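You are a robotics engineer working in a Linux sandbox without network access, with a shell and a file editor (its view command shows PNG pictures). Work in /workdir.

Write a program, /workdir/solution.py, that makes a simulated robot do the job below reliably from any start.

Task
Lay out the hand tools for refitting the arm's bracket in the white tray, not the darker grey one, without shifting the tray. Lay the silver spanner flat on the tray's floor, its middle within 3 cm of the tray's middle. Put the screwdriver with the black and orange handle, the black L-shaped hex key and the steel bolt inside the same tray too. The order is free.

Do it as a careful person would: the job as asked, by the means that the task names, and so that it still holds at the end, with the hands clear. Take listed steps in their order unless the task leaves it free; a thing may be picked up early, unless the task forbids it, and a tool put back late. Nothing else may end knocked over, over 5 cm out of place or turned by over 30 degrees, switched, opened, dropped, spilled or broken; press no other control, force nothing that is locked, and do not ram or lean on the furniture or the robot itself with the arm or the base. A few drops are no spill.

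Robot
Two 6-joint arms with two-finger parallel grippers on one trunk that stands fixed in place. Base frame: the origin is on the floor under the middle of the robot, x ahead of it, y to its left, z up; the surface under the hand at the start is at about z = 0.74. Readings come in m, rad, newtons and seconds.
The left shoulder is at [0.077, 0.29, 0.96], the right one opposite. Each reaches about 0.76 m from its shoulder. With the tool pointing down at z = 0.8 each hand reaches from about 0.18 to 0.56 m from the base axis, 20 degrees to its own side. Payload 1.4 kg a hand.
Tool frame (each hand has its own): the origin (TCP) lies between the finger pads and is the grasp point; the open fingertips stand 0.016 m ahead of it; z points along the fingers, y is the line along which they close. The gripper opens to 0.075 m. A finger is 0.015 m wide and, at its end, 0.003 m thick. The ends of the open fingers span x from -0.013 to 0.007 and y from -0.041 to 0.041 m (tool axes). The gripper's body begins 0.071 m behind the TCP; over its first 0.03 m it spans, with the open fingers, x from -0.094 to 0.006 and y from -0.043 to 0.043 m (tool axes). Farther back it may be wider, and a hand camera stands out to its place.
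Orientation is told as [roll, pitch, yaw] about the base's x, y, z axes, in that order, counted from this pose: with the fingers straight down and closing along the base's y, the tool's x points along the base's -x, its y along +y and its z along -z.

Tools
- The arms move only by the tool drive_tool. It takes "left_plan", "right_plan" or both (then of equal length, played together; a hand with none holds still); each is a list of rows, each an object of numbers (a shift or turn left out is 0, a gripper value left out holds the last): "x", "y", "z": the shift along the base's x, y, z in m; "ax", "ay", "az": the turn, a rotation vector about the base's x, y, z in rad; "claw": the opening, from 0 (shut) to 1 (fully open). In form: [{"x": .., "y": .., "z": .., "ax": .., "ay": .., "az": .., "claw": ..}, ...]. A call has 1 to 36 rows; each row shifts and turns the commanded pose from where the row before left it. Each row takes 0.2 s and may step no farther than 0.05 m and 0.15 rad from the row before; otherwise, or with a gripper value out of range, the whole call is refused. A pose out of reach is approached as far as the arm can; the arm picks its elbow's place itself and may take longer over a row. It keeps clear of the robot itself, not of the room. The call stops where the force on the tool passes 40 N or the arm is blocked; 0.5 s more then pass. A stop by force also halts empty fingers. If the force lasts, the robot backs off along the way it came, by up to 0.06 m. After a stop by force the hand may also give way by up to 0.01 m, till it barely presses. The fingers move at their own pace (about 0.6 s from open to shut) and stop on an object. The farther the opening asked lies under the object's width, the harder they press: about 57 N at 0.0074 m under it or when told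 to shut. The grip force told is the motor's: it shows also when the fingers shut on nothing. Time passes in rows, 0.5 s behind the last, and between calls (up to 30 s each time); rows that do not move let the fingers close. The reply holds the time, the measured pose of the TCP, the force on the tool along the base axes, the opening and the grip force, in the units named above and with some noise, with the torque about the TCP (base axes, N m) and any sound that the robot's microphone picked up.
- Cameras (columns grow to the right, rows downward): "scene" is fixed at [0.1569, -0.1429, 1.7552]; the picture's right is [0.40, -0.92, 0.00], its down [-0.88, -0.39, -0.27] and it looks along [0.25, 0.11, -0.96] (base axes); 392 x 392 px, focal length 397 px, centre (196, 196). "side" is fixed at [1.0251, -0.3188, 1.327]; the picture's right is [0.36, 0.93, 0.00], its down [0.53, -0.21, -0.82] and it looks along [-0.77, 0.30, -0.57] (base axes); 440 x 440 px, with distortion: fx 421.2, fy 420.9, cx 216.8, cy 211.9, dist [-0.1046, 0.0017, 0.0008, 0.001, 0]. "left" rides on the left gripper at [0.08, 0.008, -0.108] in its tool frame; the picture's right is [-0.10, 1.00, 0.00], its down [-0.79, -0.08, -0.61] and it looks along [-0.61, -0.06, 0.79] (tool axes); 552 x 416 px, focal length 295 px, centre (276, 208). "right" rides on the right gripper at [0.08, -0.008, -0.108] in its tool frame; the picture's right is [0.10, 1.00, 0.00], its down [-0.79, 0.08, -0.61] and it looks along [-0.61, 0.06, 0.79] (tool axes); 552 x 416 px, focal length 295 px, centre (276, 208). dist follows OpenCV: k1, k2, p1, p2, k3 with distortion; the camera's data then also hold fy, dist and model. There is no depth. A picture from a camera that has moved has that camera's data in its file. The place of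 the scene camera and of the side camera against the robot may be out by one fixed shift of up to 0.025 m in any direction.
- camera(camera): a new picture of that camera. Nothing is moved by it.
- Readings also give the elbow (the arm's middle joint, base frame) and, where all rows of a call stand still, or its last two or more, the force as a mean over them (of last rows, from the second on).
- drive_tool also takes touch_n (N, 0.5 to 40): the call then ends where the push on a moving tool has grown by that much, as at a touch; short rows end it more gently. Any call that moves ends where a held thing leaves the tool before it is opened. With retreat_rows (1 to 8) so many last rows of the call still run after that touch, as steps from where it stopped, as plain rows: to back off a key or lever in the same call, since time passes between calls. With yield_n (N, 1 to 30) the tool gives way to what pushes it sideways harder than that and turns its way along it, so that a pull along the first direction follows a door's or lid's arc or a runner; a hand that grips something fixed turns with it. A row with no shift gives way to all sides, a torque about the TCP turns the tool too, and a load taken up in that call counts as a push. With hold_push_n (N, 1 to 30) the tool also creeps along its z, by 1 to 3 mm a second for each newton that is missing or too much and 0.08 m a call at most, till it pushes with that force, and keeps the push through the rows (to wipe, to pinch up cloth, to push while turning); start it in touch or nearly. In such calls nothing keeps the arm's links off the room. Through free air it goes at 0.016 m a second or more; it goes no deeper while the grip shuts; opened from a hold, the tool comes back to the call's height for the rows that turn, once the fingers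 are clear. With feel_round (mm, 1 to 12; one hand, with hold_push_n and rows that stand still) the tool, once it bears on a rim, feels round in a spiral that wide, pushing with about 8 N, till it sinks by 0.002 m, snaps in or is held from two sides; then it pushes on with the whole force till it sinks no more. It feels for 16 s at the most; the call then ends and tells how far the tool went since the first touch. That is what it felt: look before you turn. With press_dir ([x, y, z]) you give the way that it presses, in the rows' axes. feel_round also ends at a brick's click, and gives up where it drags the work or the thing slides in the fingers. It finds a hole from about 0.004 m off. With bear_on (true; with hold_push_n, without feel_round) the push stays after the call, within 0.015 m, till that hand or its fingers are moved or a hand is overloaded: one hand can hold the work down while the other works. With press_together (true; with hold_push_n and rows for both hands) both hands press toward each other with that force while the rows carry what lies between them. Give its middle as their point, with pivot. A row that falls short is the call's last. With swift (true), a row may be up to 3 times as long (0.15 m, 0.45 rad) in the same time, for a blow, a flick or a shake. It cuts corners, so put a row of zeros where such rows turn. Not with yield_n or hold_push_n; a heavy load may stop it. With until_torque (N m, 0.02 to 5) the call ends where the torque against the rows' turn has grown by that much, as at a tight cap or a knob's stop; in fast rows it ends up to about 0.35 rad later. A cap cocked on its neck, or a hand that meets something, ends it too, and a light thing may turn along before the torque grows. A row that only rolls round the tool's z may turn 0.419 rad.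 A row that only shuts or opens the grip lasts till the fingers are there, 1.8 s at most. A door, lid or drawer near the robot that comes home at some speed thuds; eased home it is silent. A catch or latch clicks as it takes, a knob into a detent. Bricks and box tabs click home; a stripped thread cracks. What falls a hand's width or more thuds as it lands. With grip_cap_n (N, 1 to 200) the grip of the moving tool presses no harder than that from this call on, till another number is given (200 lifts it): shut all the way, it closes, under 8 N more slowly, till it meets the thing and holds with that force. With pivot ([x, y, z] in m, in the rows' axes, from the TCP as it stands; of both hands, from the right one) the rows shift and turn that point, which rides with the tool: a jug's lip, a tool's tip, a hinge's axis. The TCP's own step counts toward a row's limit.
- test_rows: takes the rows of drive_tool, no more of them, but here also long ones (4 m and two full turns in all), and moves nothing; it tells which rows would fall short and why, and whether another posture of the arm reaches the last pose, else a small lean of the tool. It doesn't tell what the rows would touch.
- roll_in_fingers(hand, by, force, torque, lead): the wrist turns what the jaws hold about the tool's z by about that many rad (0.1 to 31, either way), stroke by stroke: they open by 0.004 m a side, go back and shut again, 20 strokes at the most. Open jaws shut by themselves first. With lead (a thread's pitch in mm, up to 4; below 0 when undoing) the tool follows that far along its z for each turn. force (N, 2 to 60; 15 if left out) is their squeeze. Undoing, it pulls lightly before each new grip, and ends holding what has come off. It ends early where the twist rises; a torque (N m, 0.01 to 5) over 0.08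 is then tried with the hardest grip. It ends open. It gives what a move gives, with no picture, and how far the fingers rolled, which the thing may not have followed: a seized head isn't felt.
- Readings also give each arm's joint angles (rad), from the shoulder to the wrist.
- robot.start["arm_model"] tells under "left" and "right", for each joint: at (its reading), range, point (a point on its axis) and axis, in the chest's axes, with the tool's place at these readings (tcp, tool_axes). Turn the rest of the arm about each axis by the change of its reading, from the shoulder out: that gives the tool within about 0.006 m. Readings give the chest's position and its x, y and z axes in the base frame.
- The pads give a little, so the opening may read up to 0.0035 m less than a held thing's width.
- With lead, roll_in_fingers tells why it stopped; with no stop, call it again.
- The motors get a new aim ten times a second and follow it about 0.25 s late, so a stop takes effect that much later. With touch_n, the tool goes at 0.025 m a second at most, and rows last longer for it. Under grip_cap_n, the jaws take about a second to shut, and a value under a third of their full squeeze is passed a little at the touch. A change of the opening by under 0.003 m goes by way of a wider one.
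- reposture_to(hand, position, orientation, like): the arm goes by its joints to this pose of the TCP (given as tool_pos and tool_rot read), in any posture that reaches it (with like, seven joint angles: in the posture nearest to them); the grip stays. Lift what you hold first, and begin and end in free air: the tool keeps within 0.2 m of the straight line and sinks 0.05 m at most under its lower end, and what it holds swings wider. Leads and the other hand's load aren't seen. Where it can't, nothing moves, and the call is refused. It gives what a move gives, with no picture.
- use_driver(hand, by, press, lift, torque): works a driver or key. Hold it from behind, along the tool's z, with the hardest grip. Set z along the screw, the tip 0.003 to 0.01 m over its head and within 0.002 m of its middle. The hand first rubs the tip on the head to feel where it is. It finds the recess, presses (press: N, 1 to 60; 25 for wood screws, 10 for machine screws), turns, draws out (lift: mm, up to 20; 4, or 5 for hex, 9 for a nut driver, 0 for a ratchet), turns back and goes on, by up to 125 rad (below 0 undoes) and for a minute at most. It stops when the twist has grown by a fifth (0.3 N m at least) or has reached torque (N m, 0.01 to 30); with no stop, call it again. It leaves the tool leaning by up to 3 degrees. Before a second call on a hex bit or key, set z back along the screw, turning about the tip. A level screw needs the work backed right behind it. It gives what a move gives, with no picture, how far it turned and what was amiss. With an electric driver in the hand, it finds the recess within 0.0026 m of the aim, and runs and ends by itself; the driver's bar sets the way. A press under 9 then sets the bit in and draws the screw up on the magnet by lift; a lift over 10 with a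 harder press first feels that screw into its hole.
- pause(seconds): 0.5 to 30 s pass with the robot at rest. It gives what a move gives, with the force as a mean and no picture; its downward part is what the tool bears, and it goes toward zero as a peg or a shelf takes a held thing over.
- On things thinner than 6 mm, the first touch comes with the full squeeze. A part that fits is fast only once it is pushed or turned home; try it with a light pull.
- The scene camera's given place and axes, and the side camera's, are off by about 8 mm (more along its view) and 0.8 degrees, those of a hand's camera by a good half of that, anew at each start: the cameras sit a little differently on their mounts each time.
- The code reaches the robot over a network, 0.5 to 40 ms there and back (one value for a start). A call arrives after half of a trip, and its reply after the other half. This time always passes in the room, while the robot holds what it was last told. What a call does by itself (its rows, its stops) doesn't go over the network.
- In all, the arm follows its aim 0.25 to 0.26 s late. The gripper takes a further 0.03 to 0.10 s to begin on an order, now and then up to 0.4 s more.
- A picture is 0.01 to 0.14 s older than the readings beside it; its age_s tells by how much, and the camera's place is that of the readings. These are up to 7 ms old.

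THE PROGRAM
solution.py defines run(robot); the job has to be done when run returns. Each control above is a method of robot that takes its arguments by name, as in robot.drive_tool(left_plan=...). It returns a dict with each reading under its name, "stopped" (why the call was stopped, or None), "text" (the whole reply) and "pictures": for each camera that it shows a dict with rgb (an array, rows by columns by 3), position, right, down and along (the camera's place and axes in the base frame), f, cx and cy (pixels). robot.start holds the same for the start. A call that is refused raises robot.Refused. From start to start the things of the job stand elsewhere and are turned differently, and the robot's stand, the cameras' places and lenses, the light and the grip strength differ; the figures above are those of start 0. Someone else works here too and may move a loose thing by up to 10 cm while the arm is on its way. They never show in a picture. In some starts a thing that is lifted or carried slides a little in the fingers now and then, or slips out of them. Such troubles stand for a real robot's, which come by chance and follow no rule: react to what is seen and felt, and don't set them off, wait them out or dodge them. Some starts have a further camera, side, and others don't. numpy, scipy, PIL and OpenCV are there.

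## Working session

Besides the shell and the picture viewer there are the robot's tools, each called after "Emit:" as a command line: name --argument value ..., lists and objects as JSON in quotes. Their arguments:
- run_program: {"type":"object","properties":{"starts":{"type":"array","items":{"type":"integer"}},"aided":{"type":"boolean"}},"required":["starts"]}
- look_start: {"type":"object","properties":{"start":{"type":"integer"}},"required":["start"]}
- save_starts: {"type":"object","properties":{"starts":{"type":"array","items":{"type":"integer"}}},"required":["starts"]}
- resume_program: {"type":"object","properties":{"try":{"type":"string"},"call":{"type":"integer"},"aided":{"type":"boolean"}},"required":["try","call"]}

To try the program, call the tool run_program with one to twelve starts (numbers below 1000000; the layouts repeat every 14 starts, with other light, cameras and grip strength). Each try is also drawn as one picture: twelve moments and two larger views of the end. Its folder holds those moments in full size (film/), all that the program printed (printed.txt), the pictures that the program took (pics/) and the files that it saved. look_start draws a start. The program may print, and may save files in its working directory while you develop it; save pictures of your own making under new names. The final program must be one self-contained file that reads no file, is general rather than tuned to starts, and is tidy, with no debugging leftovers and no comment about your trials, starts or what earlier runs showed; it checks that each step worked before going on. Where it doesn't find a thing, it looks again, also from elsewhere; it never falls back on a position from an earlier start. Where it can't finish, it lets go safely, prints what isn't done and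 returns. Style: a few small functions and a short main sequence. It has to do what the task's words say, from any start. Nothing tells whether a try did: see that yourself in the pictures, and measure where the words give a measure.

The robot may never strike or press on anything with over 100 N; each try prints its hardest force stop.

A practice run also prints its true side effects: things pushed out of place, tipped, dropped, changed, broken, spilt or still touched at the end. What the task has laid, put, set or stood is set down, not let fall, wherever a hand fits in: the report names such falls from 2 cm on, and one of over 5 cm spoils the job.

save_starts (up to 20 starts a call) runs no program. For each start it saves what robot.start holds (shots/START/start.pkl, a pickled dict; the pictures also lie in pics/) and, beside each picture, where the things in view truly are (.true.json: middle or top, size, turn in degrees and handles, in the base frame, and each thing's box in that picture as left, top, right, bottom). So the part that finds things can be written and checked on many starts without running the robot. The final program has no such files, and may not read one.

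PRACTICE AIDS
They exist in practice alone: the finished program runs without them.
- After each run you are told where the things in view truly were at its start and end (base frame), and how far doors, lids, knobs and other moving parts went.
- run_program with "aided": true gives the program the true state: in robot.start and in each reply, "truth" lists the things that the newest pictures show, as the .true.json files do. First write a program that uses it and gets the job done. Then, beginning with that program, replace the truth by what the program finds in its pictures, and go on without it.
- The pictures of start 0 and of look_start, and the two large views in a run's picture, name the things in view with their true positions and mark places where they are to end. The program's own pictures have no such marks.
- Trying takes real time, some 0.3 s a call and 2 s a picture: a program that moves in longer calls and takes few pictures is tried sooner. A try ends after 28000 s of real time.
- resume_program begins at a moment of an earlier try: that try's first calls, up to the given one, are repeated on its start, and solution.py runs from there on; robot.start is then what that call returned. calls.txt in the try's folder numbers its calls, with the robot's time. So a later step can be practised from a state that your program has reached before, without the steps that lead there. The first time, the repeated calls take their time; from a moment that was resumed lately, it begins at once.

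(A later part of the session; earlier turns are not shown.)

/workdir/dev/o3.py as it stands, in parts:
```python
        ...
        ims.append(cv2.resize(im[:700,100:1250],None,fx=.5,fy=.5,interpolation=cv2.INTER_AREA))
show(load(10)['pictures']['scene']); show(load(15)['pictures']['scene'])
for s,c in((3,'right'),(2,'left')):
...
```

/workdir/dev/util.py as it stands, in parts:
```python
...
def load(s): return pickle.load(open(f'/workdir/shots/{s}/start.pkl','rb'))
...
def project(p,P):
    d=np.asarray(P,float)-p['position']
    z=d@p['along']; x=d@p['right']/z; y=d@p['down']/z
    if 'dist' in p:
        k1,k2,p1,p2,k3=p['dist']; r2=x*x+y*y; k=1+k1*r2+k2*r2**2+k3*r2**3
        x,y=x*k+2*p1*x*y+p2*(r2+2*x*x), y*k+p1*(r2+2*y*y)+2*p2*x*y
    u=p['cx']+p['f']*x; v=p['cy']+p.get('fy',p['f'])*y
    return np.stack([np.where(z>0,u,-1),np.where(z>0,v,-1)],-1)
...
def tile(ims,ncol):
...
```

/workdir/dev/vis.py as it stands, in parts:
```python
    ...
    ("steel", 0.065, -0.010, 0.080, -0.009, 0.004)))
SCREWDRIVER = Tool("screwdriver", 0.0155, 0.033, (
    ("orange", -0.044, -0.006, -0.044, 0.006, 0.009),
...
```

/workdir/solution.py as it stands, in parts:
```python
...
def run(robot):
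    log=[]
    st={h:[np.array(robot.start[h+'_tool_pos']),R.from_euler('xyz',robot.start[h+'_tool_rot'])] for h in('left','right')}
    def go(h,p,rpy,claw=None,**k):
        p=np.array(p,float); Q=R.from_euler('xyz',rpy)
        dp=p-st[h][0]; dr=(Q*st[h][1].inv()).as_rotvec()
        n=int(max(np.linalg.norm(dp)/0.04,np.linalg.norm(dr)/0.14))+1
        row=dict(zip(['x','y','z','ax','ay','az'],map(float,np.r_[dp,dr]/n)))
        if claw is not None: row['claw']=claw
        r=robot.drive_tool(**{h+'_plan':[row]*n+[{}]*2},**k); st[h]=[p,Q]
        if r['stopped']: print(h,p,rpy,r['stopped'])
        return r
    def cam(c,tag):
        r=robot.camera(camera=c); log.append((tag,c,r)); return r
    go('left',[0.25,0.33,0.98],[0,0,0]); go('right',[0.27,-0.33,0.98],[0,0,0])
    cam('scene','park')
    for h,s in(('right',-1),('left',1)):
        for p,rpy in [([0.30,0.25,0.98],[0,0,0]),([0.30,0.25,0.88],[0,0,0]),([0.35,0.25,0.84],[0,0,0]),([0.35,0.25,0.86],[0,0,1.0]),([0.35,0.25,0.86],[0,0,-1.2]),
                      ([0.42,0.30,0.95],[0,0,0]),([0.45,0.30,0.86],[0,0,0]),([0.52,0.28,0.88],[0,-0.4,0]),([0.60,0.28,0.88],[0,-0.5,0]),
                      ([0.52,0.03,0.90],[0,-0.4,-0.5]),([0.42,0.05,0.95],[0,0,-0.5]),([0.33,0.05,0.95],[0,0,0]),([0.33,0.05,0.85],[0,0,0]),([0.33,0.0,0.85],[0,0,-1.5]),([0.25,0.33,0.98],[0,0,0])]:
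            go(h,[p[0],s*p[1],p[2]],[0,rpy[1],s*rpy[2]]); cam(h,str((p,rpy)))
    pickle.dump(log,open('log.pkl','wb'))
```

View /workdir/dev/m1.png

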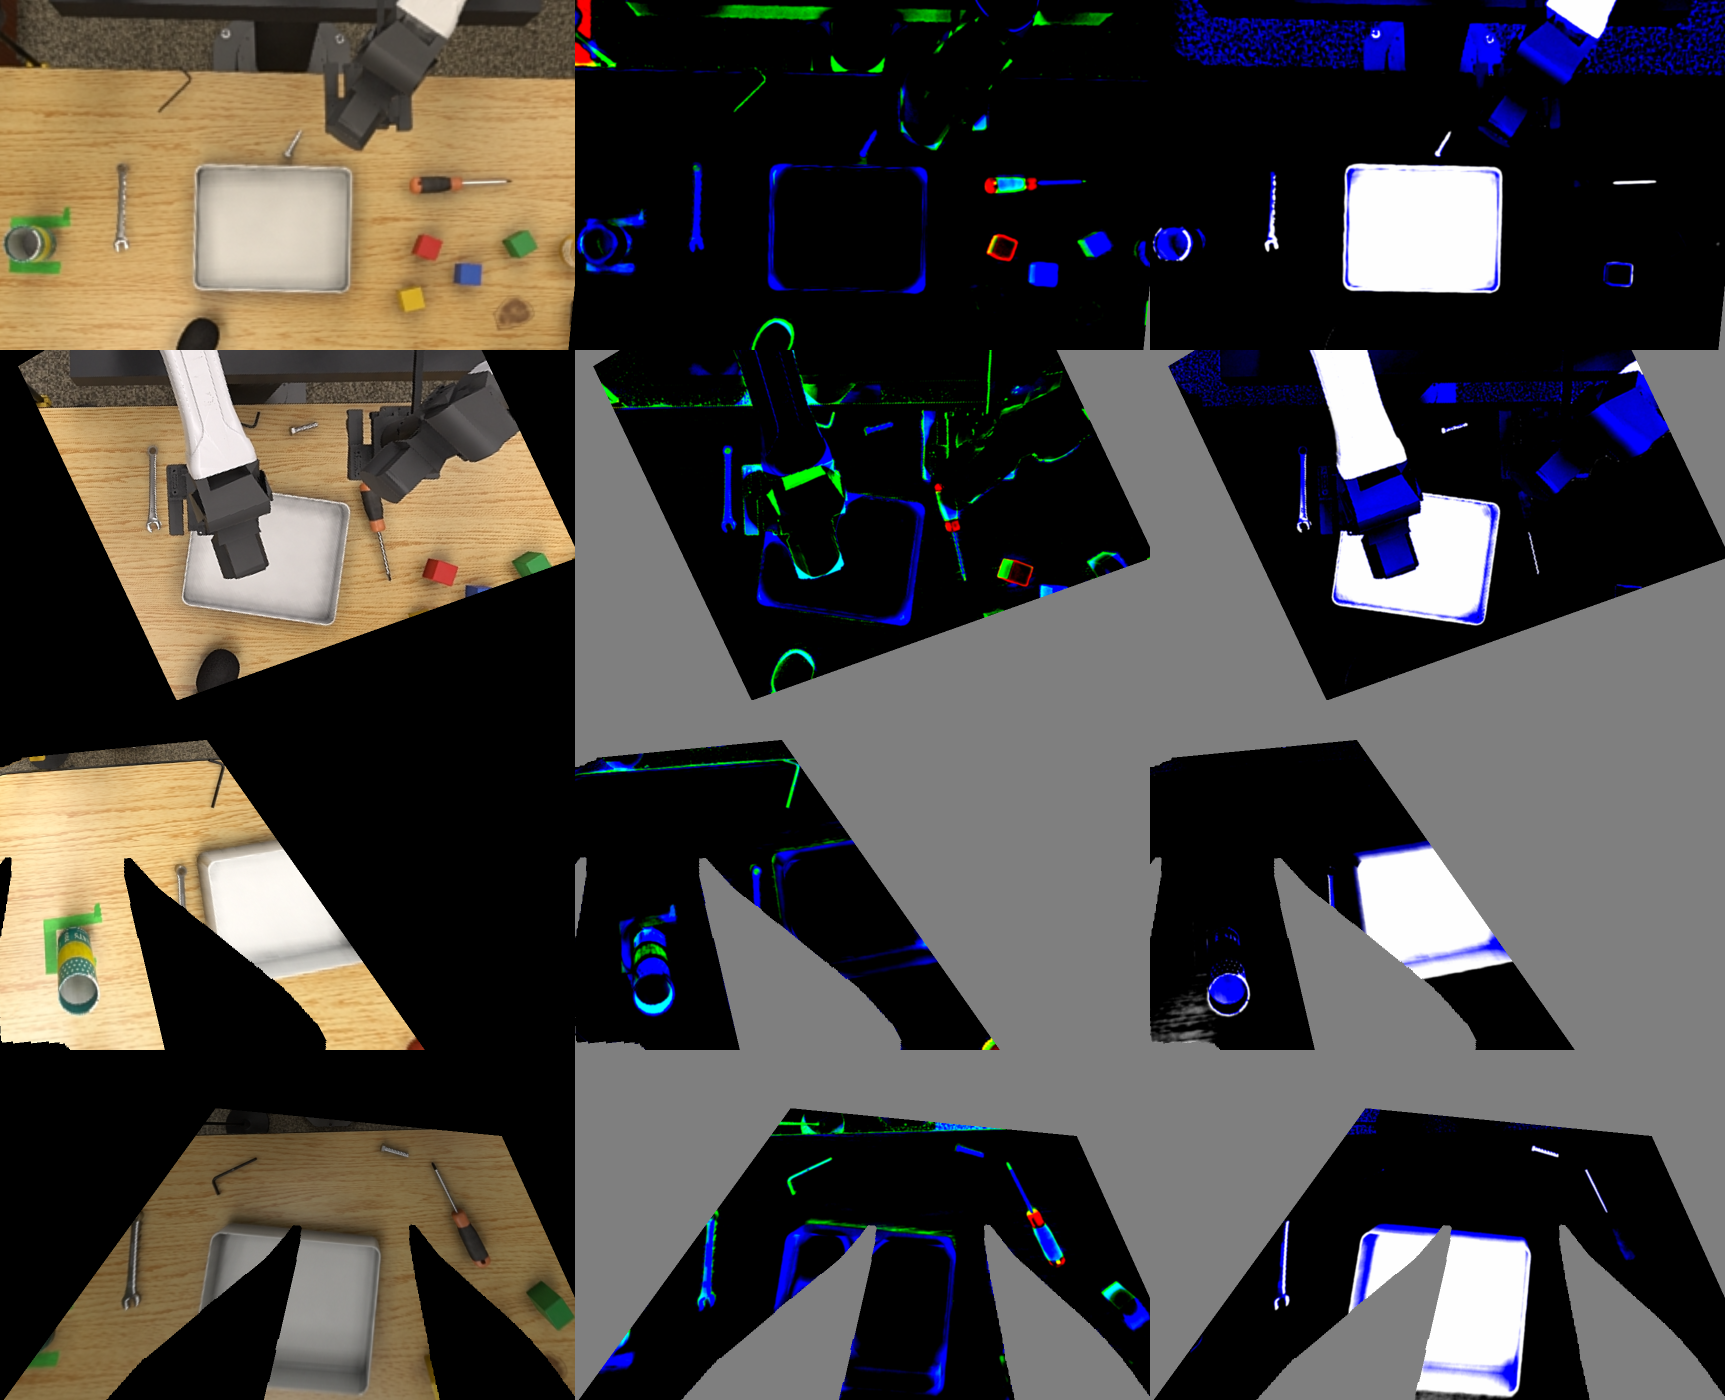

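```bash
cd /workdir; cat > core.py <<'E'
"""Lay the spanner, the screwdriver, the hex key and the bolt out in the white tray.

The hand cameras are calibrated on their own fingertips and the table's grain. Things are found by
fitting their outlines to top views of the table. A pose on the table is (x, y, yaw, mirror).
The hand frame is the base frame turned by the hand's (roll, pitch, yaw), with its origin at the TCP.
"""
import itertools
from collections import namedtuple

import cv2
import numpy as np
from scipy.optimize import least_squares
from scipy.spatial import cKDTree
from scipy.spatial.transform import Rotation

TABLE = 0.74
WORK_AREA = ((0.10, -0.68), (0.86, 0.62))
PIXEL = 0.001
TRAY_HALF, FLOOR_HALF = np.array([0.15, 0.12]), np.array([0.135, 0.105])
RIM, FLOOR = 0.035, 0.003
TIP, FULL_OPENING = 0.016, 0.075
HOVER, CARRY = TABLE + TIP + 0.05, TABLE + TIP + 0.07
PARK = (0.27, 0.36, 0.99, 0.0)
SURVEY = ((0.25, 0.17, 0.99, 0.0), (0.39, 0.15, 0.96, 0.0), (0.43, 0.33, 0.95, 0.0), PARK)
FAR_SURVEY = ((0.52, 0.10, 0.97, 0.35), (0.57, 0.28, 0.97, 0.35), (0.55, 0.44, 0.97, 0.35), (0.40, 0.44, 0.96, 0.0))
TILTS = np.radians([0, 10, 18, 25, 32, -12])
ROLLS = np.radians([0, 12, -12])

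# A tool's frame lies where it is gripped, with x along it. Its parts are rods: cue, two ends, radius.
Tool = namedtuple("Tool", "name height width parts")
SPANNER = Tool("spanner", 0.005, 0.012, (
    ("steel", -0.062, 0, 0.058, 0, 0.0055),
    ("steel", -0.081, 0.0075, -0.072, 0.0075, 0.003), ("steel", -0.081, -0.0075, -0.072, -0.0075, 0.003),
    ("steel", 0.065, 0.009, 0.080, 0.011, 0.004), ("steel", 0.065, -0.010, 0.080, -0.009, 0.004)))
SCREWDRIVER = Tool("screwdriver", 0.0155, 0.032, (
    ("orange", -0.044, -0.006, -0.044, 0.006, 0.009), ("black", -0.016, 0, 0.014, 0, 0.014),
    ("orange", 0.039, -0.002, 0.039, 0.002, 0.010), ("any", 0.054, 0, 0.147, 0, 0.0028)))
HEX_KEY = Tool("hex key", 0.0025, 0.005, (
    ("black", -0.052, 0, 0.032, 0, 0.0027), ("black", 0.038, 0.006, 0.038, 0.031, 0.0027)))
BOLT = Tool("bolt", 0.008, 0.010, (
    ("steel", -0.021, 0, 0.021, 0, 0.005), ("steel", -0.0285, -0.006, -0.0285, 0.006, 0.0037)))
TOOLS = (SPANNER, SCREWDRIVER, HEX_KEY, BOLT)

Grasp = namedtuple("Grasp", "arm angles flip cost")
Plan = namedtuple("Plan", "grasp spot angles")


# ---------------------------------------------------------------- plane geometry

def wrap(angle):
    return (angle + np.pi) % (2 * np.pi) - np.pi


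def grid(*ranges):
    return np.stack(np.meshgrid(*ranges, indexing="ij"), -1).reshape(-1, len(ranges))


def steps(reach, step):
    count = int(reach / step + 1e-9)
    return np.arange(-count, count + 1) * step


def place_points(poses, points):
    """Points of a thing's own frame, on the table for each of the poses."""
    x, y, yaw, mirror = (np.asarray(poses)[..., k, None] for k in range(4))
    u, v = points[:, 0], points[:, 1] * mirror
    return np.stack([x + u * np.cos(yaw) - v * np.sin(yaw), y + u * np.sin(yaw) + v * np.cos(yaw)], -1)


def tray_margin(tray, points, half):
    """How far points lie inside a rectangle about the tray's middle; below 0 outside."""
    c, s = np.cos(tray[2]), np.sin(tray[2])
    return (half - abs((points - tray[:2]) @ [[c, -s], [s, c]])).min(-1)


def discs(tool, spacing=0.008):
    """The tool's footprint as rows of x, y and radius."""
    return np.vstack([np.linspace((u0, v0, r), (u1, v1, r), 2 + int(np.hypot(u1 - u0, v1 - v0) / spacing))
                      for _, u0, v0, u1, v1, r in tool.parts])


def gap_to_tools(points, poses):
    """Distance from points to the nearest of the tools at the given poses."""
    gap = np.full(points.shape[:-1], np.inf)
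    for tool, pose in poses.items():
        distance, nearest = cKDTree(place_points(pose, discs(tool))).query(points)
        gap = np.minimum(gap, distance - discs(tool)[nearest, 2])
    return gap


# ---------------------------------------------------------------- pictures

def axes(picture):
    return np.column_stack([picture["right"], picture["down"], picture["along"]])


def project(picture, points):
    ray = (points - picture["position"]) @ axes(picture)
    return ray[..., :2] / np.maximum(ray[..., 2:], 1e-3) * picture["f"] + (picture["cx"], picture["cy"])


def on_table(picture, pixels, height=TABLE):
    ray = np.c_[(pixels - (picture["cx"], picture["cy"])) / picture["f"], np.ones(len(pixels))] @ axes(picture).T
    return picture["position"][:2] + ray[:, :2] * (height - picture["position"][2]) / ray[:, 2:]


def ramp(value, low, high):
    return np.clip((value - low) / (high - low), 0, 1)


def colour_cues(rgb, seen):
    """Maps from 0 to 1 of what each pixel looks like, judged against the wood and its surroundings."""
    level, ground = np.log(rgb + np.float32(8)), np.log(cv2.medianBlur(rgb, 71) + np.float32(8))
    warm, ground_warm = level[..., 0] - level[..., 2], ground[..., 0] - ground[..., 2]
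    light, red = level.mean(2), level[..., 0] - level[..., 1]
    contrast = light - ground.mean(2)
    wood = seen & (warm > 0.35) & (warm < 1.25) & (red < 0.5) & (light > 3.9)
    wood_warm, wood_light = (np.median(warm[wood]), np.median(light[wood])) if wood.any() else (0.7, 5.0)
    grey = ramp(wood_warm - warm, 0.25, 0.4) * ramp(warm, -0.5, -0.3) * ramp(red, -0.3, -0.15)
    on_white = ramp(wood_warm - ground_warm, 0.25, 0.4) * ramp(ground.mean(2) - wood_light, -0.3, -0.1)
    steel = np.maximum(ramp(ground_warm - warm, 0.1, 0.3), on_white * ramp(abs(contrast), 0.1, 0.3))
    black = ramp(-contrast, 0.35, 0.75)
    orange = ramp(red, 0.38, 0.5) * ramp(-red, -1.1, -0.9) * ramp(warm, 0.6, 0.8)
    anything = np.maximum.reduce([steel, black, orange])
    pale = grey * ramp(light - wood_light, -0.8, -0.5)
    return {"steel": steel, "black": black, "orange": orange, "any": anything,
            "bare": (1 - anything) * ramp(light - wood_light, -0.9, -0.6),
            "pale": pale, "not pale": 1 - pale, "white": grey * ramp(light - wood_light, -0.2, 0.05)}


class TopView:
    """A picture redrawn as seen from above, with cues from -1 (no) over 0 (hidden) to 1 (yes)."""

    def __init__(self, picture, area=WORK_AREA):
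        self.picture, self.corner = picture, np.array(area[0])
        x, y = np.meshgrid(*(np.arange(low, high, PIXEL) for low, high in zip(*area)), indexing="ij")
        pixels = np.float32(project(picture, np.dstack([x, y, np.full_like(x, TABLE)])) - 0.5)
        clear = picture.get("clear", np.ones(picture["rgb"].shape[:2], np.uint8))
        self.seen = np.pad(cv2.remap(clear, pixels, None, cv2.INTER_NEAREST)[1:-1, 1:-1] > 0, 1)
        self.rgb = cv2.remap(picture["rgb"], pixels, None, cv2.INTER_LINEAR, borderMode=cv2.BORDER_REFLECT)
        self.cues = {name: np.where(self.seen, 2 * cv2.blur(cue, (3, 3)) - 1, 0)
                     for name, cue in colour_cues(self.rgb, self.seen).items()}

    def parallax(self, points, height, power=1):
        eye = self.picture["position"]
        return eye[:2] + (points - eye[:2]) * ((eye[2] - TABLE) / (eye[2] - TABLE - height)) ** power

    def score(self, template, poses):
        """How well the template agrees with the view at each pose: 1 at best, 0 for no evidence."""
        total = 0
        for cue, points, height, weight in template:
            cell = np.rint((self.parallax(place_points(poses, points), height) - self.corner) / PIXEL).astype(int)
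            cell = np.clip(cell, 0, np.array(self.seen.shape) - 1)
            total = total + weight * self.cues[cue][cell[..., 0], cell[..., 1]].mean(-1)
        return total

    def peaks(self, cue, radius, height, count):
        """Places, some millimetres apart, where the cue is strongest."""
        strength = cv2.GaussianBlur(np.float32(self.cues[cue]), (0, 0), 0.7 * radius / PIXEL)
        strength += 0.7 * cv2.GaussianBlur(np.float32(self.cues["bare"]), (0, 0), 2.5 * radius / PIXEL) * (strength > -0.4)
        rows, columns = np.array(strength.shape) // 5
        cells = strength[:rows * 5, :columns * 5].reshape(rows, 5, columns, 5).swapaxes(1, 2).reshape(-1, 25)
        best = np.argsort(-cells.max(1))[:count]
        cell = np.c_[divmod(best, columns)] * 5 + np.c_[divmod(cells[best].argmax(1), 5)]
        return self.parallax(self.corner + cell * PIXEL, height, -1)


# ---------------------------------------------------------------- finding things

def tool_template(tool, spacing):
    """Weighted sample points: each part shows its cue, and bare ground lies all round."""
    points = grid(steps(0.16, 0.001), steps(0.045, 0.001))
    outline = discs(tool, 0.001)
    gap = (np.linalg.norm(points[:, None] - outline[:, :2], axis=2) - outline[:, 2]).min(1)
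    ring = points[(gap > 0.0035) & (gap < 0.0045)]
    template = [("bare", ring[::int(spacing / 0.001) | 1], tool.height, 0.5)]
    sizes = [np.sqrt(np.hypot(u1 - u0, v1 - v0) + 2 * r) for _, u0, v0, u1, v1, r in tool.parts]
    for (cue, u0, v0, u1, v1, r), size in zip(tool.parts, sizes):
        length = np.hypot(u1 - u0, v1 - v0)
        rod = grid(np.linspace(-0.6 * r, length + 0.6 * r, 3 + int(length / spacing)), [-0.55 * r, 0, 0.55 * r])
        pose = (u0, v0, np.arctan2(v1 - v0, u1 - u0), 1)
        template.append((cue, place_points(pose, rod), tool.height, 0.5 * size / sum(sizes)))
    return template


def tray_template():
    def frame(inset):
        half = TRAY_HALF - inset
        return np.vstack([grid(steps(TRAY_HALF[0] - 0.02, 0.02), [-half[1], half[1]]),
                          grid([-half[0], half[0]], steps(TRAY_HALF[1] - 0.02, 0.02))])
    return [("white", grid(steps(0.1, 0.033), steps(0.07, 0.035)), FLOOR, 0.2),
            ("pale", np.vstack([frame(0.002), frame(0.008)]), RIM, 0.35),
            ("not pale", np.vstack([frame(-0.002), frame(-0.008), frame(-0.02)]), RIM, 0.45)]


COARSE = {tool: tool_template(tool, 0.012) for tool in TOOLS}
FINE = {tool: tool_template(tool, 0.002) for tool in TOOLS}
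TRAY = tray_template()


def climb(score, pose, shifts, radius):
    """Improve a pose by ever finer steps; returns its score and the pose."""
    moves = grid(*[[0, -1, 1, -2, 2]] * 3, [0])
    for shift in shifts:
        poses = pose + moves * (shift, shift, shift / radius, 0)
        scores = score(poses)
        pose = poses[scores.argmax()]
    return scores.max(), pose


def fit_tray(views, near=None):
    """The tray's best pose over all views, searched all over the table or close to a pose."""
    def score(poses):
        drift = 0 if near is None else np.linalg.norm((poses - near) * (1, 1, 0.15, 0), axis=1)
        return sum(view.score(TRAY, poses) for view in views) - 0.3 * drift
    if near is None:
        poses = grid(np.arange(0.3, 0.75, 0.015), steps(0.45, 0.015), np.radians(steps(90, 10)), [1])
    else:
        poses = near + grid(steps(0.12, 0.012), steps(0.12, 0.012), steps(0.5, 0.1), [0])
    return climb(score, poses[score(poses).argmax()], (0.006, 0.004, 0.002, 0.001), 0.15)


def fit_tool(view, tool, tray, others, near=None):
    """The tool's best pose in one view, off the tray's wall and off the other tools."""
    cue, *_, radius = max(tool.parts, key=lambda part: part[1] * part[3] < 0)
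    places = view.peaks(cue, radius, tool.height, 900)
    places = places[gap_to_tools(places, others) > 0.002]
    if near is not None:
        places = places[np.linalg.norm(places - near[:2], axis=1) < 0.14]
    turns = grid(np.radians(np.arange(-180, 180, 6)), [1, -1] if tool is HEX_KEY else [1])
    poses = np.c_[np.repeat(places, len(turns), 0), np.tile(turns, (len(places), 1))]
    body = discs(tool, 0.02)

    def score(poses, template=FINE[tool]):
        margin = tray_margin(tray, place_points(poses, body), TRAY_HALF)
        return view.score(template, poses) - 0.3 * ((margin > -0.002) & (margin < 0.016)).mean(1)
    if not len(poses):
        return 0.0, None
    starts = poses[np.argsort(-score(poses, COARSE[tool]))[:12]]
    return max((climb(score, start, (0.002, 0.001, 0.0005), 0.05) for start in starts), key=lambda fit: fit[0])


# ---------------------------------------------------------------- the arms

def hand_outline(opening):
    """Corner points of the two fingers and of the gripper's body, in the hand frame."""
    finger = np.array([(-0.007, 0, -TIP), (-0.007, 0.003, -TIP), (0.010, 0, -TIP), (-0.007, 0.024, 0.05),
                       (-0.007, 0.027, 0.07), (-0.007, 0, 0.07), (0.09, 0, 0.06), (0.09, 0.026, 0.06)])
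    finger[:, 1] += opening / 2
    half = max(0.052, opening / 2 + 0.027)
    return finger, finger * (1, -1, 1), grid([-0.007, 0.094], [-half, half], [0.064, 0.1])


class Arm:
    """One arm with its gripper and camera. Angles are the hand's true roll, pitch and yaw."""

    def __init__(self, robot, name):
        self.robot, self.name, self.reading = robot, name, robot.start
        self.side = 1 if name == "left" else -1
        self.base = np.array([0.06, 0.3 * self.side, 0.96])
        along, right = np.array([0.6095, -0.0597 * self.side, -0.7905]), np.array([0.0975 * self.side, 0.9952, 0])
        self.mount = np.array([-0.08, 0.008 * self.side, 0.1076])
        self.mount_axes = np.column_stack([right, np.cross(along, right), along])
        self.mount_error, self.wrist_error = np.zeros(3), np.zeros(3)

    @property
    def position(self):
        return np.array(self.reading[self.name + "_tool_pos"])

    @property
    def opening(self):
        return self.reading[self.name + "_opening"]

    def wrist(self, position, hand):
        """The wrist's centre from the shoulder, the arm's outward direction and the last link's axes."""
        centre = position + hand @ (0.044, 0, 0.1664) - self.base
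        out = centre * (1, 1, 0) / np.linalg.norm(centre[..., :2], axis=-1, keepdims=True)
        ahead = np.cross(np.cross((0, 0, 1), out), hand[..., 2])
        ahead /= np.linalg.norm(ahead, axis=-1, keepdims=True)
        return centre, out, np.stack([ahead, np.cross(hand[..., 2], ahead), hand[..., 2]], -1)

    def reaches(self, position, angles):
        """Whether the joints can take these poses with some travel to spare."""
        hand = Rotation.from_euler("xyz", angles).as_matrix()
        centre, out, link = self.wrist(position, hand)
        lean = np.arctan2(link[..., 2, 0], (link[..., 0] * out).sum(-1))
        far = (centre * out).sum(-1) - 0.02 - 0.074 * np.sin(lean)
        high = centre[..., 2] + 0.074 * np.cos(lean)
        bend = np.arccos(np.clip((far ** 2 + high ** 2 - 0.264 ** 2 - 0.2524 ** 2) / (2 * 0.264 * 0.2524), -1, 1))
        shoulder = np.arctan2(far, high) - np.arctan2(0.2524 * np.sin(bend), 0.264 + 0.2524 * np.cos(bend))
        pitch = np.pi - lean - shoulder - bend - 0.24
        roll = np.arccos(np.clip((hand[..., 0] * link[..., 0]).sum(-1), -1, 1))
        camera_clear = (position + hand @ self.mount)[..., 0] > 0.14
        return (bend > 0.4) & (bend < 2.5) & (abs(pitch) < 1.48) & (roll < 1.9) & camera_clear

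    def misturn(self, position, hand, error):
        """The turn from the hand's orientation as read to its true one."""
        return Rotation.from_rotvec(self.wrist(position, hand)[2] @ error)

    def drive(self, rows, **options):
        self.reading = self.robot.drive_tool(**{self.name + "_plan": rows}, **options)
        return not self.reading["stopped"]

    def move(self, position, angles=None, opening=None, pace=0.04, **options):
        """Go along a straight line from where the hand is read to be; False if something stopped it."""
        start = np.r_[self.position, self.reading[self.name + "_tool_rot"]]
        goal = np.r_[position, start[3:]]
        if angles is not None:
            hand = Rotation.from_euler("xyz", angles)
            goal[3:] = (self.misturn(goal[:3], hand.as_matrix(), -self.wrist_error) * hand).as_euler("xyz")
        span = goal - start
        count = min(36, 1 + int(1.5 * max(np.linalg.norm(span[:3]) / pace, abs(span[3:]).sum() / 0.14)))
        share = np.linspace(0, 1, count + 1)
        path = start + np.outer(share ** 2 * (3 - 2 * share), span)
        turns = Rotation.from_euler("xyz", path[:, 3:])
        rows = [dict(zip(("x", "y", "z", "ax", "ay", "az"), map(float, row)))
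                for row in np.c_[np.diff(path[:, :3], axis=0), (turns[1:] * turns[:-1].inv()).as_rotvec()]]
        if opening is not None:
            rows[0]["claw"] = min(1.0, opening / FULL_OPENING)
        return self.drive(rows, **options)

    def rise(self, height):
        if self.position[2] < height - 0.01:
            self.move(np.r_[self.position[:2], height + 0.005], pace=0.025)

    def visit(self, station):
        """Go to a high place on this arm's own side, given as x, y, z and forward tilt."""
        x, y, z, tilt = station
        goal = np.array([x, y * self.side, z])
        if np.linalg.norm(self.position - goal) > 0.02:
            self.rise(TABLE + 0.12)
            self.move(goal, (0, -tilt, 0), FULL_OPENING)

    def set_opening(self, opening):
        self.drive([{"claw": min(1.0, opening / FULL_OPENING)}])

    def lower(self, target, angles, tolerance):
        """Feel the way down until the hand bears on something; True if that is at the target's height."""
        for height in (0.03, 0.018, 0.008):
            if self.position[2] > target[2] + height + 0.004:
                self.move(target + (0, 0, height), angles, pace=0.012, touch_n=9)
        for _ in range(3):
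            before = self.position[2]
            free = self.drive([{"z": -0.003}] * int(min(36, max(3, (before - target[2] + 0.024) / 0.003))), touch_n=6)
            if free or self.position[2] < target[2] + tolerance or self.position[2] > before - 0.001:
                break
        return abs(self.position[2] - target[2]) < tolerance

    def snapshot(self):
        self.drive([{}])
        return self.robot.camera(camera=self.name)["pictures"][self.name]

    def corrected(self, picture, wrist_error, jitter=np.zeros(6)):
        """The picture with its camera's true pose."""
        hand = axes(picture) @ self.mount_axes.T
        position = picture["position"] - hand @ self.mount
        hand = self.misturn(position, hand, wrist_error + jitter[:3]).as_matrix() @ hand
        right, down, along = (hand @ self.mount_axes).T
        position = position + jitter[3:] + hand @ (self.mount + self.mount_error)
        return dict(picture, position=position, right=right, down=down, along=along)

    def in_hand_frame(self, picture, mount_error):
        right, down, along = self.mount_axes.T
        return dict(picture, position=self.mount + mount_error, right=right, down=down, along=along)

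    def view(self, picture=None, area=WORK_AREA):
        """A top view from this hand's camera, with the gripper blanked out."""
        picture = picture or self.snapshot()
        clear = np.ones(picture["rgb"].shape[:2], np.uint8)
        for part in hand_outline(self.opening):
            corners = project(self.in_hand_frame(picture, self.mount_error), part)
            cv2.fillConvexPoly(clear, cv2.convexHull(np.int32(corners)), 0)
        return TopView(dict(self.corrected(picture, self.wrist_error), clear=cv2.erode(clear, np.ones((5, 5)))), area)


# ---------------------------------------------------------------- calibration

def find_mount_error(arm, pictures):
    """How far the camera sits off its place, from the open fingertips: dark in all the pictures."""
    red = np.max([cv2.GaussianBlur(picture["rgb"][..., 0], (3, 3), 0) for picture in pictures], 0)
    dark = cv2.morphologyEx(np.uint8(red < 0.5 * np.median(red[:130])), cv2.MORPH_OPEN, np.ones((3, 3)))
    labels = cv2.connectedComponents(dark)[1]
    gripper = labels == np.bincount(labels[dark > 0], minlength=1).argmax()
    seen = []
    for first, last in ((120, 272), (280, 432)):
        rows, columns = np.nonzero(gripper[:, first:last])
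        if not len(rows):
            return np.zeros(3)
        seen.append((first + 0.5 + columns[rows <= rows.min() + 2].mean(), rows.min()))
    tips = np.array([(-0.006, -0.039, -0.0135), (-0.006, 0.039, -0.0135)])
    fit = least_squares(lambda e: (project(arm.in_hand_frame(pictures[0], e), tips) - seen).ravel(), np.zeros(3))
    return fit.x if fit.cost < 8 and np.linalg.norm(fit.x) < 0.03 else np.zeros(3)


def grain_features(view):
    """Landmarks in the wood's grain: their places on the table, their pixels and their descriptors."""
    wood = np.uint8((view.cues["bare"] > 0) & (view.cues["pale"] < 0))
    wood = cv2.erode(cv2.morphologyEx(wood, cv2.MORPH_CLOSE, np.ones((3, 3))), np.ones((11, 11)))
    sift = cv2.SIFT_create(2500, contrastThreshold=0.012, edgeThreshold=20)
    marks, descriptors = sift.detectAndCompute(view.rgb[..., 2].copy(), wood)
    places = view.corner + np.reshape([mark.pt[::-1] for mark in marks], (-1, 2)) * PIXEL
    return places, project(view.picture, np.c_[places, np.full(len(places), TABLE)]), descriptors


def shared_pixels(first, second):
    """The pixels at which two pictures show the same landmarks, or None if there are few."""
    if min(len(first[0]), len(second[0])) < 20:
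        return None
    close = np.uint8(np.linalg.norm(first[0][:, None] - second[0], axis=2) < 0.05)
    pairs = np.array([(m[0].queryIdx, m[0].trainIdx) for m in cv2.BFMatcher().knnMatch(first[2], second[2], 2, close)
                      if len(m) == 2 and m[0].distance < 0.7 * m[1].distance])
    if len(pairs) < 20:
        return None
    agree = cv2.findHomography(first[0][pairs[:, 0]], second[0][pairs[:, 1]], cv2.RANSAC, 0.001)[1].ravel() > 0
    return (first[1][pairs[agree, 0]], second[1][pairs[agree, 1]]) if agree.sum() >= 20 else None


def find_wrist_error(arm, pictures):
    """The turn of the hand against its readings that makes the pictures agree on the table's grain."""
    features = [grain_features(arm.view(picture)) for picture in pictures]
    links = [(i, j, shared_pixels(features[i], features[j])) for i, j in itertools.combinations(range(len(pictures)), 2)]

    def misfit(unknown):
        jitter = unknown[3:].reshape(-1, 6)
        cameras = [arm.corrected(picture, unknown[:3], row) for picture, row in zip(pictures, jitter)]
        gaps = [(on_table(cameras[i], pixels[0]) - on_table(cameras[j], pixels[1])).ravel() / 0.0005
                for i, j, pixels in links if pixels]
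        return np.concatenate(gaps + [unknown[:3] / 0.05, (jitter / np.repeat([0.007, 0.003], 3)).ravel()])
    return least_squares(misfit, np.zeros(3 + 6 * len(pictures))).x[:3]


def calibrate(arm):
    """Look over the table, calibrate the hand's camera on those pictures and return their top views."""
    pictures = []
    for station in SURVEY:
        arm.visit(station)
        pictures.append(arm.snapshot())
    arm.mount_error = find_mount_error(arm, pictures)
    arm.wrist_error = find_wrist_error(arm, pictures)
    return [arm.view(picture) for picture in pictures]


# ---------------------------------------------------------------- planning

def at_height(poses, height):
    poses = np.asarray(poses)
    return np.concatenate([poses[..., :2], np.full(poses.shape[:-1] + (1,), height)], -1)


def grasps(arms, tool, pose):
    """The ways in which the hands can take the tool across its length; upright ones cost least."""
    found = []
    for arm, flip, tilt, roll in itertools.product(arms, (0, np.pi), TILTS, ROLLS):
        angles = np.array([roll, -tilt, wrap(pose[2] + flip)])
        if abs(angles[2]) < 2.9 and all(arm.reaches(at_height(pose, z), angles) for z in (TABLE + TIP, CARRY)):
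            cost = 2 * tilt ** 2 + 0.5 * (tilt < 0) + 10 * abs(roll) + 0.05 * abs(angles[2])
            found.append(Grasp(arm, angles, flip, cost + np.linalg.norm(pose[:2] - arm.base[:2])))
    return found


def crowding(tool, spots, tray, others):
    """A cost that rises as the tool, or a finger beside it, comes near the wall or the other tools."""
    fingers = [(0.0, side * (tool.width / 2 + 0.008), 0.008) for side in (-1, 1)]
    body = np.vstack([discs(tool, 0.015), fingers])
    points = place_points(spots, body)
    to_wall = (tray_margin(tray, points, FLOOR_HALF) - body[:, 2]).min(1)
    to_tools = (gap_to_tools(points, others) - body[:, 2]).min(1)
    return 3 * np.maximum(0, 1 - to_wall / 0.03) ** 2 + 2 * np.maximum(0, 1 - to_tools / 0.03) ** 2


def options(tool, pose, choices, tray):
    """Spots in the tray, each with the cost of the best plan for bringing the tool there, and that plan."""
    places = place_points(tray, grid(steps(0.11, 0.01), steps(0.08, 0.01)))
    turns = grid(np.radians(np.arange(-180, 180, 10)), [pose[3]])
    spots = np.c_[np.repeat(places, len(turns), 0), np.tile(turns, (len(places), 1))]
    spots = spots[crowding(tool, spots, tray, {}) < 2.5]
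    costs, plans = np.full(len(spots), np.inf), np.zeros((len(spots), 4))
    for (index, grasp), roll in itertools.product(enumerate(choices), ROLLS):
        angles = np.tile([grasp.angles[0] + roll, grasp.angles[1], 0], (len(spots), 1))
        angles[:, 2] = wrap(spots[:, 2] + grasp.flip)
        cost = grasp.cost + 2 * abs(roll) + 0.1 * abs(angles[:, 2] - grasp.angles[2])
        better = np.flatnonzero((cost < costs) & (abs(angles[:, 2]) < 2.9))
        for z in (TABLE + TIP, CARRY):
            better = better[grasp.arm.reaches(at_height(spots[better], z), angles[better])] if len(better) else better
        costs[better], plans[better] = cost[better], np.c_[np.full(len(better), index), angles[better]]
    if tool is SPANNER:
        costs += 200 * np.linalg.norm(spots[:, :2] - tray[:2], axis=1)
    usable = np.isfinite(costs)
    costs += np.linalg.norm(spots[:, :2] - pose[:2], axis=1)
    return spots[usable], costs[usable], plans[usable]


# ---------------------------------------------------------------- the job

class Job:
    """What is known of the tray and the tools, and the steps that change it."""

    def __init__(self, robot):
        self.robot, self.arms = robot, [Arm(robot, "right"), Arm(robot, "left")]
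        self.tray, self.poses, self.laid = None, {}, set()

    def others(self, tool):
        return {other: pose for other, pose in self.poses.items() if other is not tool}

    def in_tray(self, tool, pose):
        body = discs(tool)
        return (tray_margin(self.tray, place_points(pose, body), TRAY_HALF) - body[:, 2]).min() > 0.003

    def is_right(self, tool):
        pose = self.poses.get(tool)
        return pose is not None and self.in_tray(tool, pose) and (
            tool is not SPANNER or np.linalg.norm(pose[:2] - self.tray[:2]) < 0.018)

    def park(self, but=None):
        for arm in self.arms:
            if arm is not but:
                arm.visit(PARK)

    def scene_view(self):
        self.park()
        return TopView(self.robot.camera(camera="scene")["pictures"]["scene"])

    def note(self, views, tools, tray):
        for tool in tools:
            score, pose = max((fit_tool(view, tool, tray, self.others(tool)) for view in views), key=lambda fit: fit[0])
            print("note", tool.name, round(score, 2), pose)
            if score > 0.62:
                self.poses[tool] = pose

    def missing(self):
        return [tool for tool in TOOLS if tool not in self.poses]

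    def survey(self):
        self.park()
        views = [view for arm in self.arms for view in calibrate(arm)]
        scene = self.scene_view()
        score, seen_from_scene = fit_tray([scene])
        score, self.tray = fit_tray(views, seen_from_scene if score > 0.6 else None)
        self.note(views, TOOLS, self.tray)
        self.note([scene], self.missing(), seen_from_scene)

    def search(self, tool):
        self.poses.pop(tool, None)
        scene = self.scene_view()
        self.note([scene], [tool], fit_tray([scene], self.tray)[1])
        for arm in self.arms:
            for station in SURVEY[:3] + FAR_SURVEY:
                if tool in self.poses:
                    return
                self.park(but=arm)
                arm.visit(station)
                self.note([arm.view()], [tool], self.tray)

    def plan(self, tool, held=None):
        pose = self.poses[tool]
        choices = [held] if held else grasps(self.arms, tool, pose)
        spots, costs, plans = options(tool, pose, choices, self.tray)
        if not len(spots):
            return None
        others = self.others(tool)
        costs += crowding(tool, spots, self.tray, others)
        best = np.argsort(costs)[:20]
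        if tool is SPANNER and SCREWDRIVER in others and not self.is_right(SCREWDRIVER):
            later = others[SCREWDRIVER]
            later_spots, later_costs, _ = options(SCREWDRIVER, later, grasps(self.arms, SCREWDRIVER, later), self.tray)
            for k in best if len(later_spots) else ():
                costs[k] += (later_costs + crowding(SCREWDRIVER, later_spots, self.tray, {SPANNER: spots[k]})).min()
        k = best[costs[best].argmin()]
        return Plan(choices[int(plans[k, 0])], spots[k], plans[k, 1:])

    def look_at(self, arm, tool):
        """Update the tool's pose from a picture of this hand; False if it isn't in it."""
        pose = self.poses[tool]
        view = arm.view(area=(pose[:2] - 0.28, pose[:2] + 0.28))
        score, found = fit_tool(view, tool, self.tray, self.others(tool), pose)
        print("look", tool.name, round(score, 2), found)
        if score > 0.5:
            self.poses[tool] = found
        return score > 0.5

    def look_from_above(self, arm, tool, angles):
        hand = Rotation.from_euler("xyz", angles).as_matrix()
        arm.rise(CARRY)
        arm.move(at_height(self.poses[tool], TABLE + TIP) + hand @ (-0.03, 0, 0.1), angles, FULL_OPENING)
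        return self.look_at(arm, tool)

    def approach(self, tool):
        """Bring a hand over the tool, following it if it has moved; returns the plan, or None."""
        for _ in range(4):
            plan, expected = self.plan(tool), self.poses[tool]
            if plan is None:
                return None
            arm, angles = plan.grasp.arm, plan.grasp.angles
            print("plan", tool.name, arm.name, np.degrees(angles).round(), plan.spot, np.degrees(plan.angles).round())
            self.park(but=arm)
            if not self.look_from_above(arm, tool, angles):
                return None
            if abs(wrap(self.poses[tool] - expected) * (1, 1, 0.1, 0)).max() > 0.015:
                continue
            angles = np.r_[angles[:2], wrap(self.poses[tool][2] + plan.grasp.flip)]
            expected = self.poses[tool]
            arm.move(at_height(expected, HOVER), angles, tool.width + 0.03)
            if self.look_at(arm, tool) and abs(wrap(self.poses[tool] - expected) * (1, 1, 0.1, 0)).max() < 0.01:
                angles[2] = wrap(self.poses[tool][2] + plan.grasp.flip)
                return plan._replace(grasp=plan.grasp._replace(angles=angles))
        return None

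    def holds(self, arm, tool):
        return max(0.001, tool.width - 0.008) < arm.opening < tool.width + 0.006

    def pick(self, tool, grasp):
        arm, pose = grasp.arm, self.poses[tool]
        ground = TABLE + FLOOR * self.in_tray(tool, pose)
        if arm.lower(at_height(pose, ground + TIP), grasp.angles, 0.008):
            arm.drive([{"z": 0.004 if tool is SCREWDRIVER else -0.003}])
            arm.set_opening(0)
            print("closed", arm.position, arm.opening)
            if self.holds(arm, tool):
                arm.rise(CARRY)
                if self.holds(arm, tool):
                    return True
        arm.set_opening(tool.width + 0.02)
        arm.rise(CARRY)
        return False

    def put(self, tool, plan):
        arm = plan.grasp.arm
        arm.move(at_height(plan.spot, CARRY), plan.angles, pace=0.03)
        if not self.holds(arm, tool):
            return False
        score, tray = fit_tray([arm.view()], self.tray)
        print("tray", round(score, 2), tray, self.tray)
        landed = arm.lower(at_height(plan.spot, TABLE + FLOOR + TIP), plan.angles, 0.008)
        print("landed", landed, arm.position, arm.opening)
        arm.set_opening(tool.width + 0.014)
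        self.poses[tool] = plan.spot
        return self.look_from_above(arm, tool, plan.angles)

    def transfer(self, tool):
        if tool not in self.poses:
            self.search(tool)
        plan = tool in self.poses and self.approach(tool)
        if not (plan and self.pick(tool, plan.grasp) and self.put(tool, plan)):
            self.search(tool)
        elif self.is_right(tool):
            self.laid.add(tool)


def run(robot):
    job = Job(robot)
    job.survey()
    for tool in TOOLS:
        for _ in range(4):
            if tool not in job.laid:
                job.transfer(tool)
    job.scene_view()
    print("not done:", [tool.name for tool in TOOLS if tool not in job.laid])
E
cat > dev/wrap.py <<'E'


# ---- development logging
import pickle as _pickle, traceback as _tb, time as _time
np.set_printoptions(precision=4, suppress=True, linewidth=200)
_run, _print, _LOG, _OUT, _JOB = run, print, [], [], []
_NAMES = {"cross screwdriver": "screwdriver", "hex key": "hex key", "bolt": "bolt", "spanner": "spanner", "white tray": "tray"}
def print(*a):
    _OUT.append(" ".join(str(x) for x in a))
_init = Job.__init__
def _newinit(self, robot):
    _init(self, robot); _JOB.append(self)
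Job.__init__ = _newinit
class _Robot:
    def __init__(s, r): s.r, s.start, s.Refused, s.last, s.n = r, r.start, r.Refused, {}, 0
    def __getattr__(s, name):
        def call(**k):
            out = getattr(s.r, name)(**k); s.n += 1
            tr = {_NAMES[t["name"]]: t for t in out.get("truth", []) if t["name"] in _NAMES and "centre" in t}
            job = _JOB[0]
            if name == "drive_tool":
                h = "left" if "left_plan" in k else "right"; rows = k[h + "_plan"]
                d = [round(sum(r.get(a, 0) for r in rows), 4) for a in "xyz"]
                if any(rows) :
                    print("   #%d t%.1f" % (s.n, out["time_s"]), h[0], len(rows), d, {a: b for a, b in k.items() if "plan" not in a}, rows[0].get("claw", ""), "->", out[h + "_tool_pos"], out[h + "_tool_rot"], "F", out[h + "_ft_force"], "op", out[h + "_opening"], out[h + "_gripper_force"], (out["stopped"] or "")[:110], [l for l in out["text"].split("\n") if "sound" in l or "short" in l or "heard" in l] or "")
            if name == "camera":
                c = k["camera"]; arm = [a for a in job.arms if a.name == c]
                _LOG.append(dict(n=s.n, cam=c, pic=out["pictures"][c], truth=tr, tray=job.tray, poses={t.name: p for t, p in job.poses.items()},
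                                 arm=arm and dict(mount_error=arm[0].mount_error, wrist_error=arm[0].wrist_error, opening=arm[0].opening, position=arm[0].position)))
                print("   #%d picture %d %s" % (s.n, len(_LOG) - 1, c))
            for n, t in tr.items():
                o = s.last.get(n)
                if o is None or np.abs(np.subtract(o["centre"], t["centre"])).max() > 0.0015 or abs(o["yaw"] - t["yaw"]) > 1.5 or abs(o["tilt"] - t["tilt"]) > 1.5:
                    print("      TRUE", n, t["centre"], "yaw", t["yaw"], "tilt", t["tilt"], t["foot_top_z"]); s.last[n] = t
            return out
        return call
def run(robot):
    t0 = _time.process_time()
    try:
        _run(_Robot(robot))
    except Exception:
        print(_tb.format_exc()); _print(_tb.format_exc())
    cal = {a.name: (a.mount_error, a.wrist_error) for a in _JOB[0].arms}
    print("cal", {k: (v[0] * 1000, np.degrees(v[1])) for k, v in cal.items()}, "cpu", _time.process_time() - t0)
    _pickle.dump(dict(log=_LOG, cal=cal), open("log.pkl", "wb"))
    open("trace.txt", "w").write("\n".join(_OUT) + "\n")
    _print([l for l in _OUT if "done" in l][-1:])
E
cat > dev/t1.py <<'E'
import sys,time; sys.path.insert(0,'/workdir'); sys.path.insert(0,'/workdir/dev')
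from util import load,truth,tile,pickle
t=time.time(); from core import *; print('import',time.time()-t)
np.set_printoptions(precision=3,suppress=True,linewidth=200)
class Rb: pass
for s in(1,4,6):
    log=pickle.load(open(f'runs/004_start{s}/log.pkl','rb')); r=Rb(); r.start=load(s)
    for c in('right','left'):
        a=Arm(r,c); pics=[x['pictures'][c] for t,cc,x in log if cc==c]; pics=[pics[i] for i in(14,11,10,5)]
        t=time.time(); a.mount_error=find_mount_error(a,pics); a.wrist_error=find_wrist_error(a,pics); print(s,c,a.mount_error*1000,np.degrees(a.wrist_error),time.time()-t)
for st in SURVEY+FAR_SURVEY: print(st,a.reaches(np.array(st[:3]),np.array([0,-st[3],0])))
E
python3 dev/t1.py
```

```text
import 1.3337101936340332
1 right [ 6.142 -1.204  0.38 ] [0. 0. 0.] 1.495926856994629
1 left [-2.098 -0.022  1.468] [0. 0. 0.] 1.4346323013305664
4 right [2.816 1.003 4.906] [-0.577 -0.74   2.729] 1.6111574172973633
4 left [12.821 -3.219 -7.871] [ 0.059 -0.07  -0.23 ] 1.5529766082763672
6 right [-0.421  1.008 -3.14 ] [0. 0. 0.] 1.446573257446289
6 left [ 1.537  2.426 -3.526] [0. 0. 0.] 1.5015895366668701
(0.25, 0.17, 0.99, 0.0) True
(0.39, 0.15, 0.96, 0.0) True
(0.43, 0.33, 0.95, 0.0) True
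(0.27, 0.36, 0.99, 0.0) True
(0.52, 0.1, 0.97, 0.35) False
(0.57, 0.28, 0.97, 0.35) False
(0.55, 0.44, 0.97, 0.35) False
(0.4, 0.44, 0.96, 0.0) True
```

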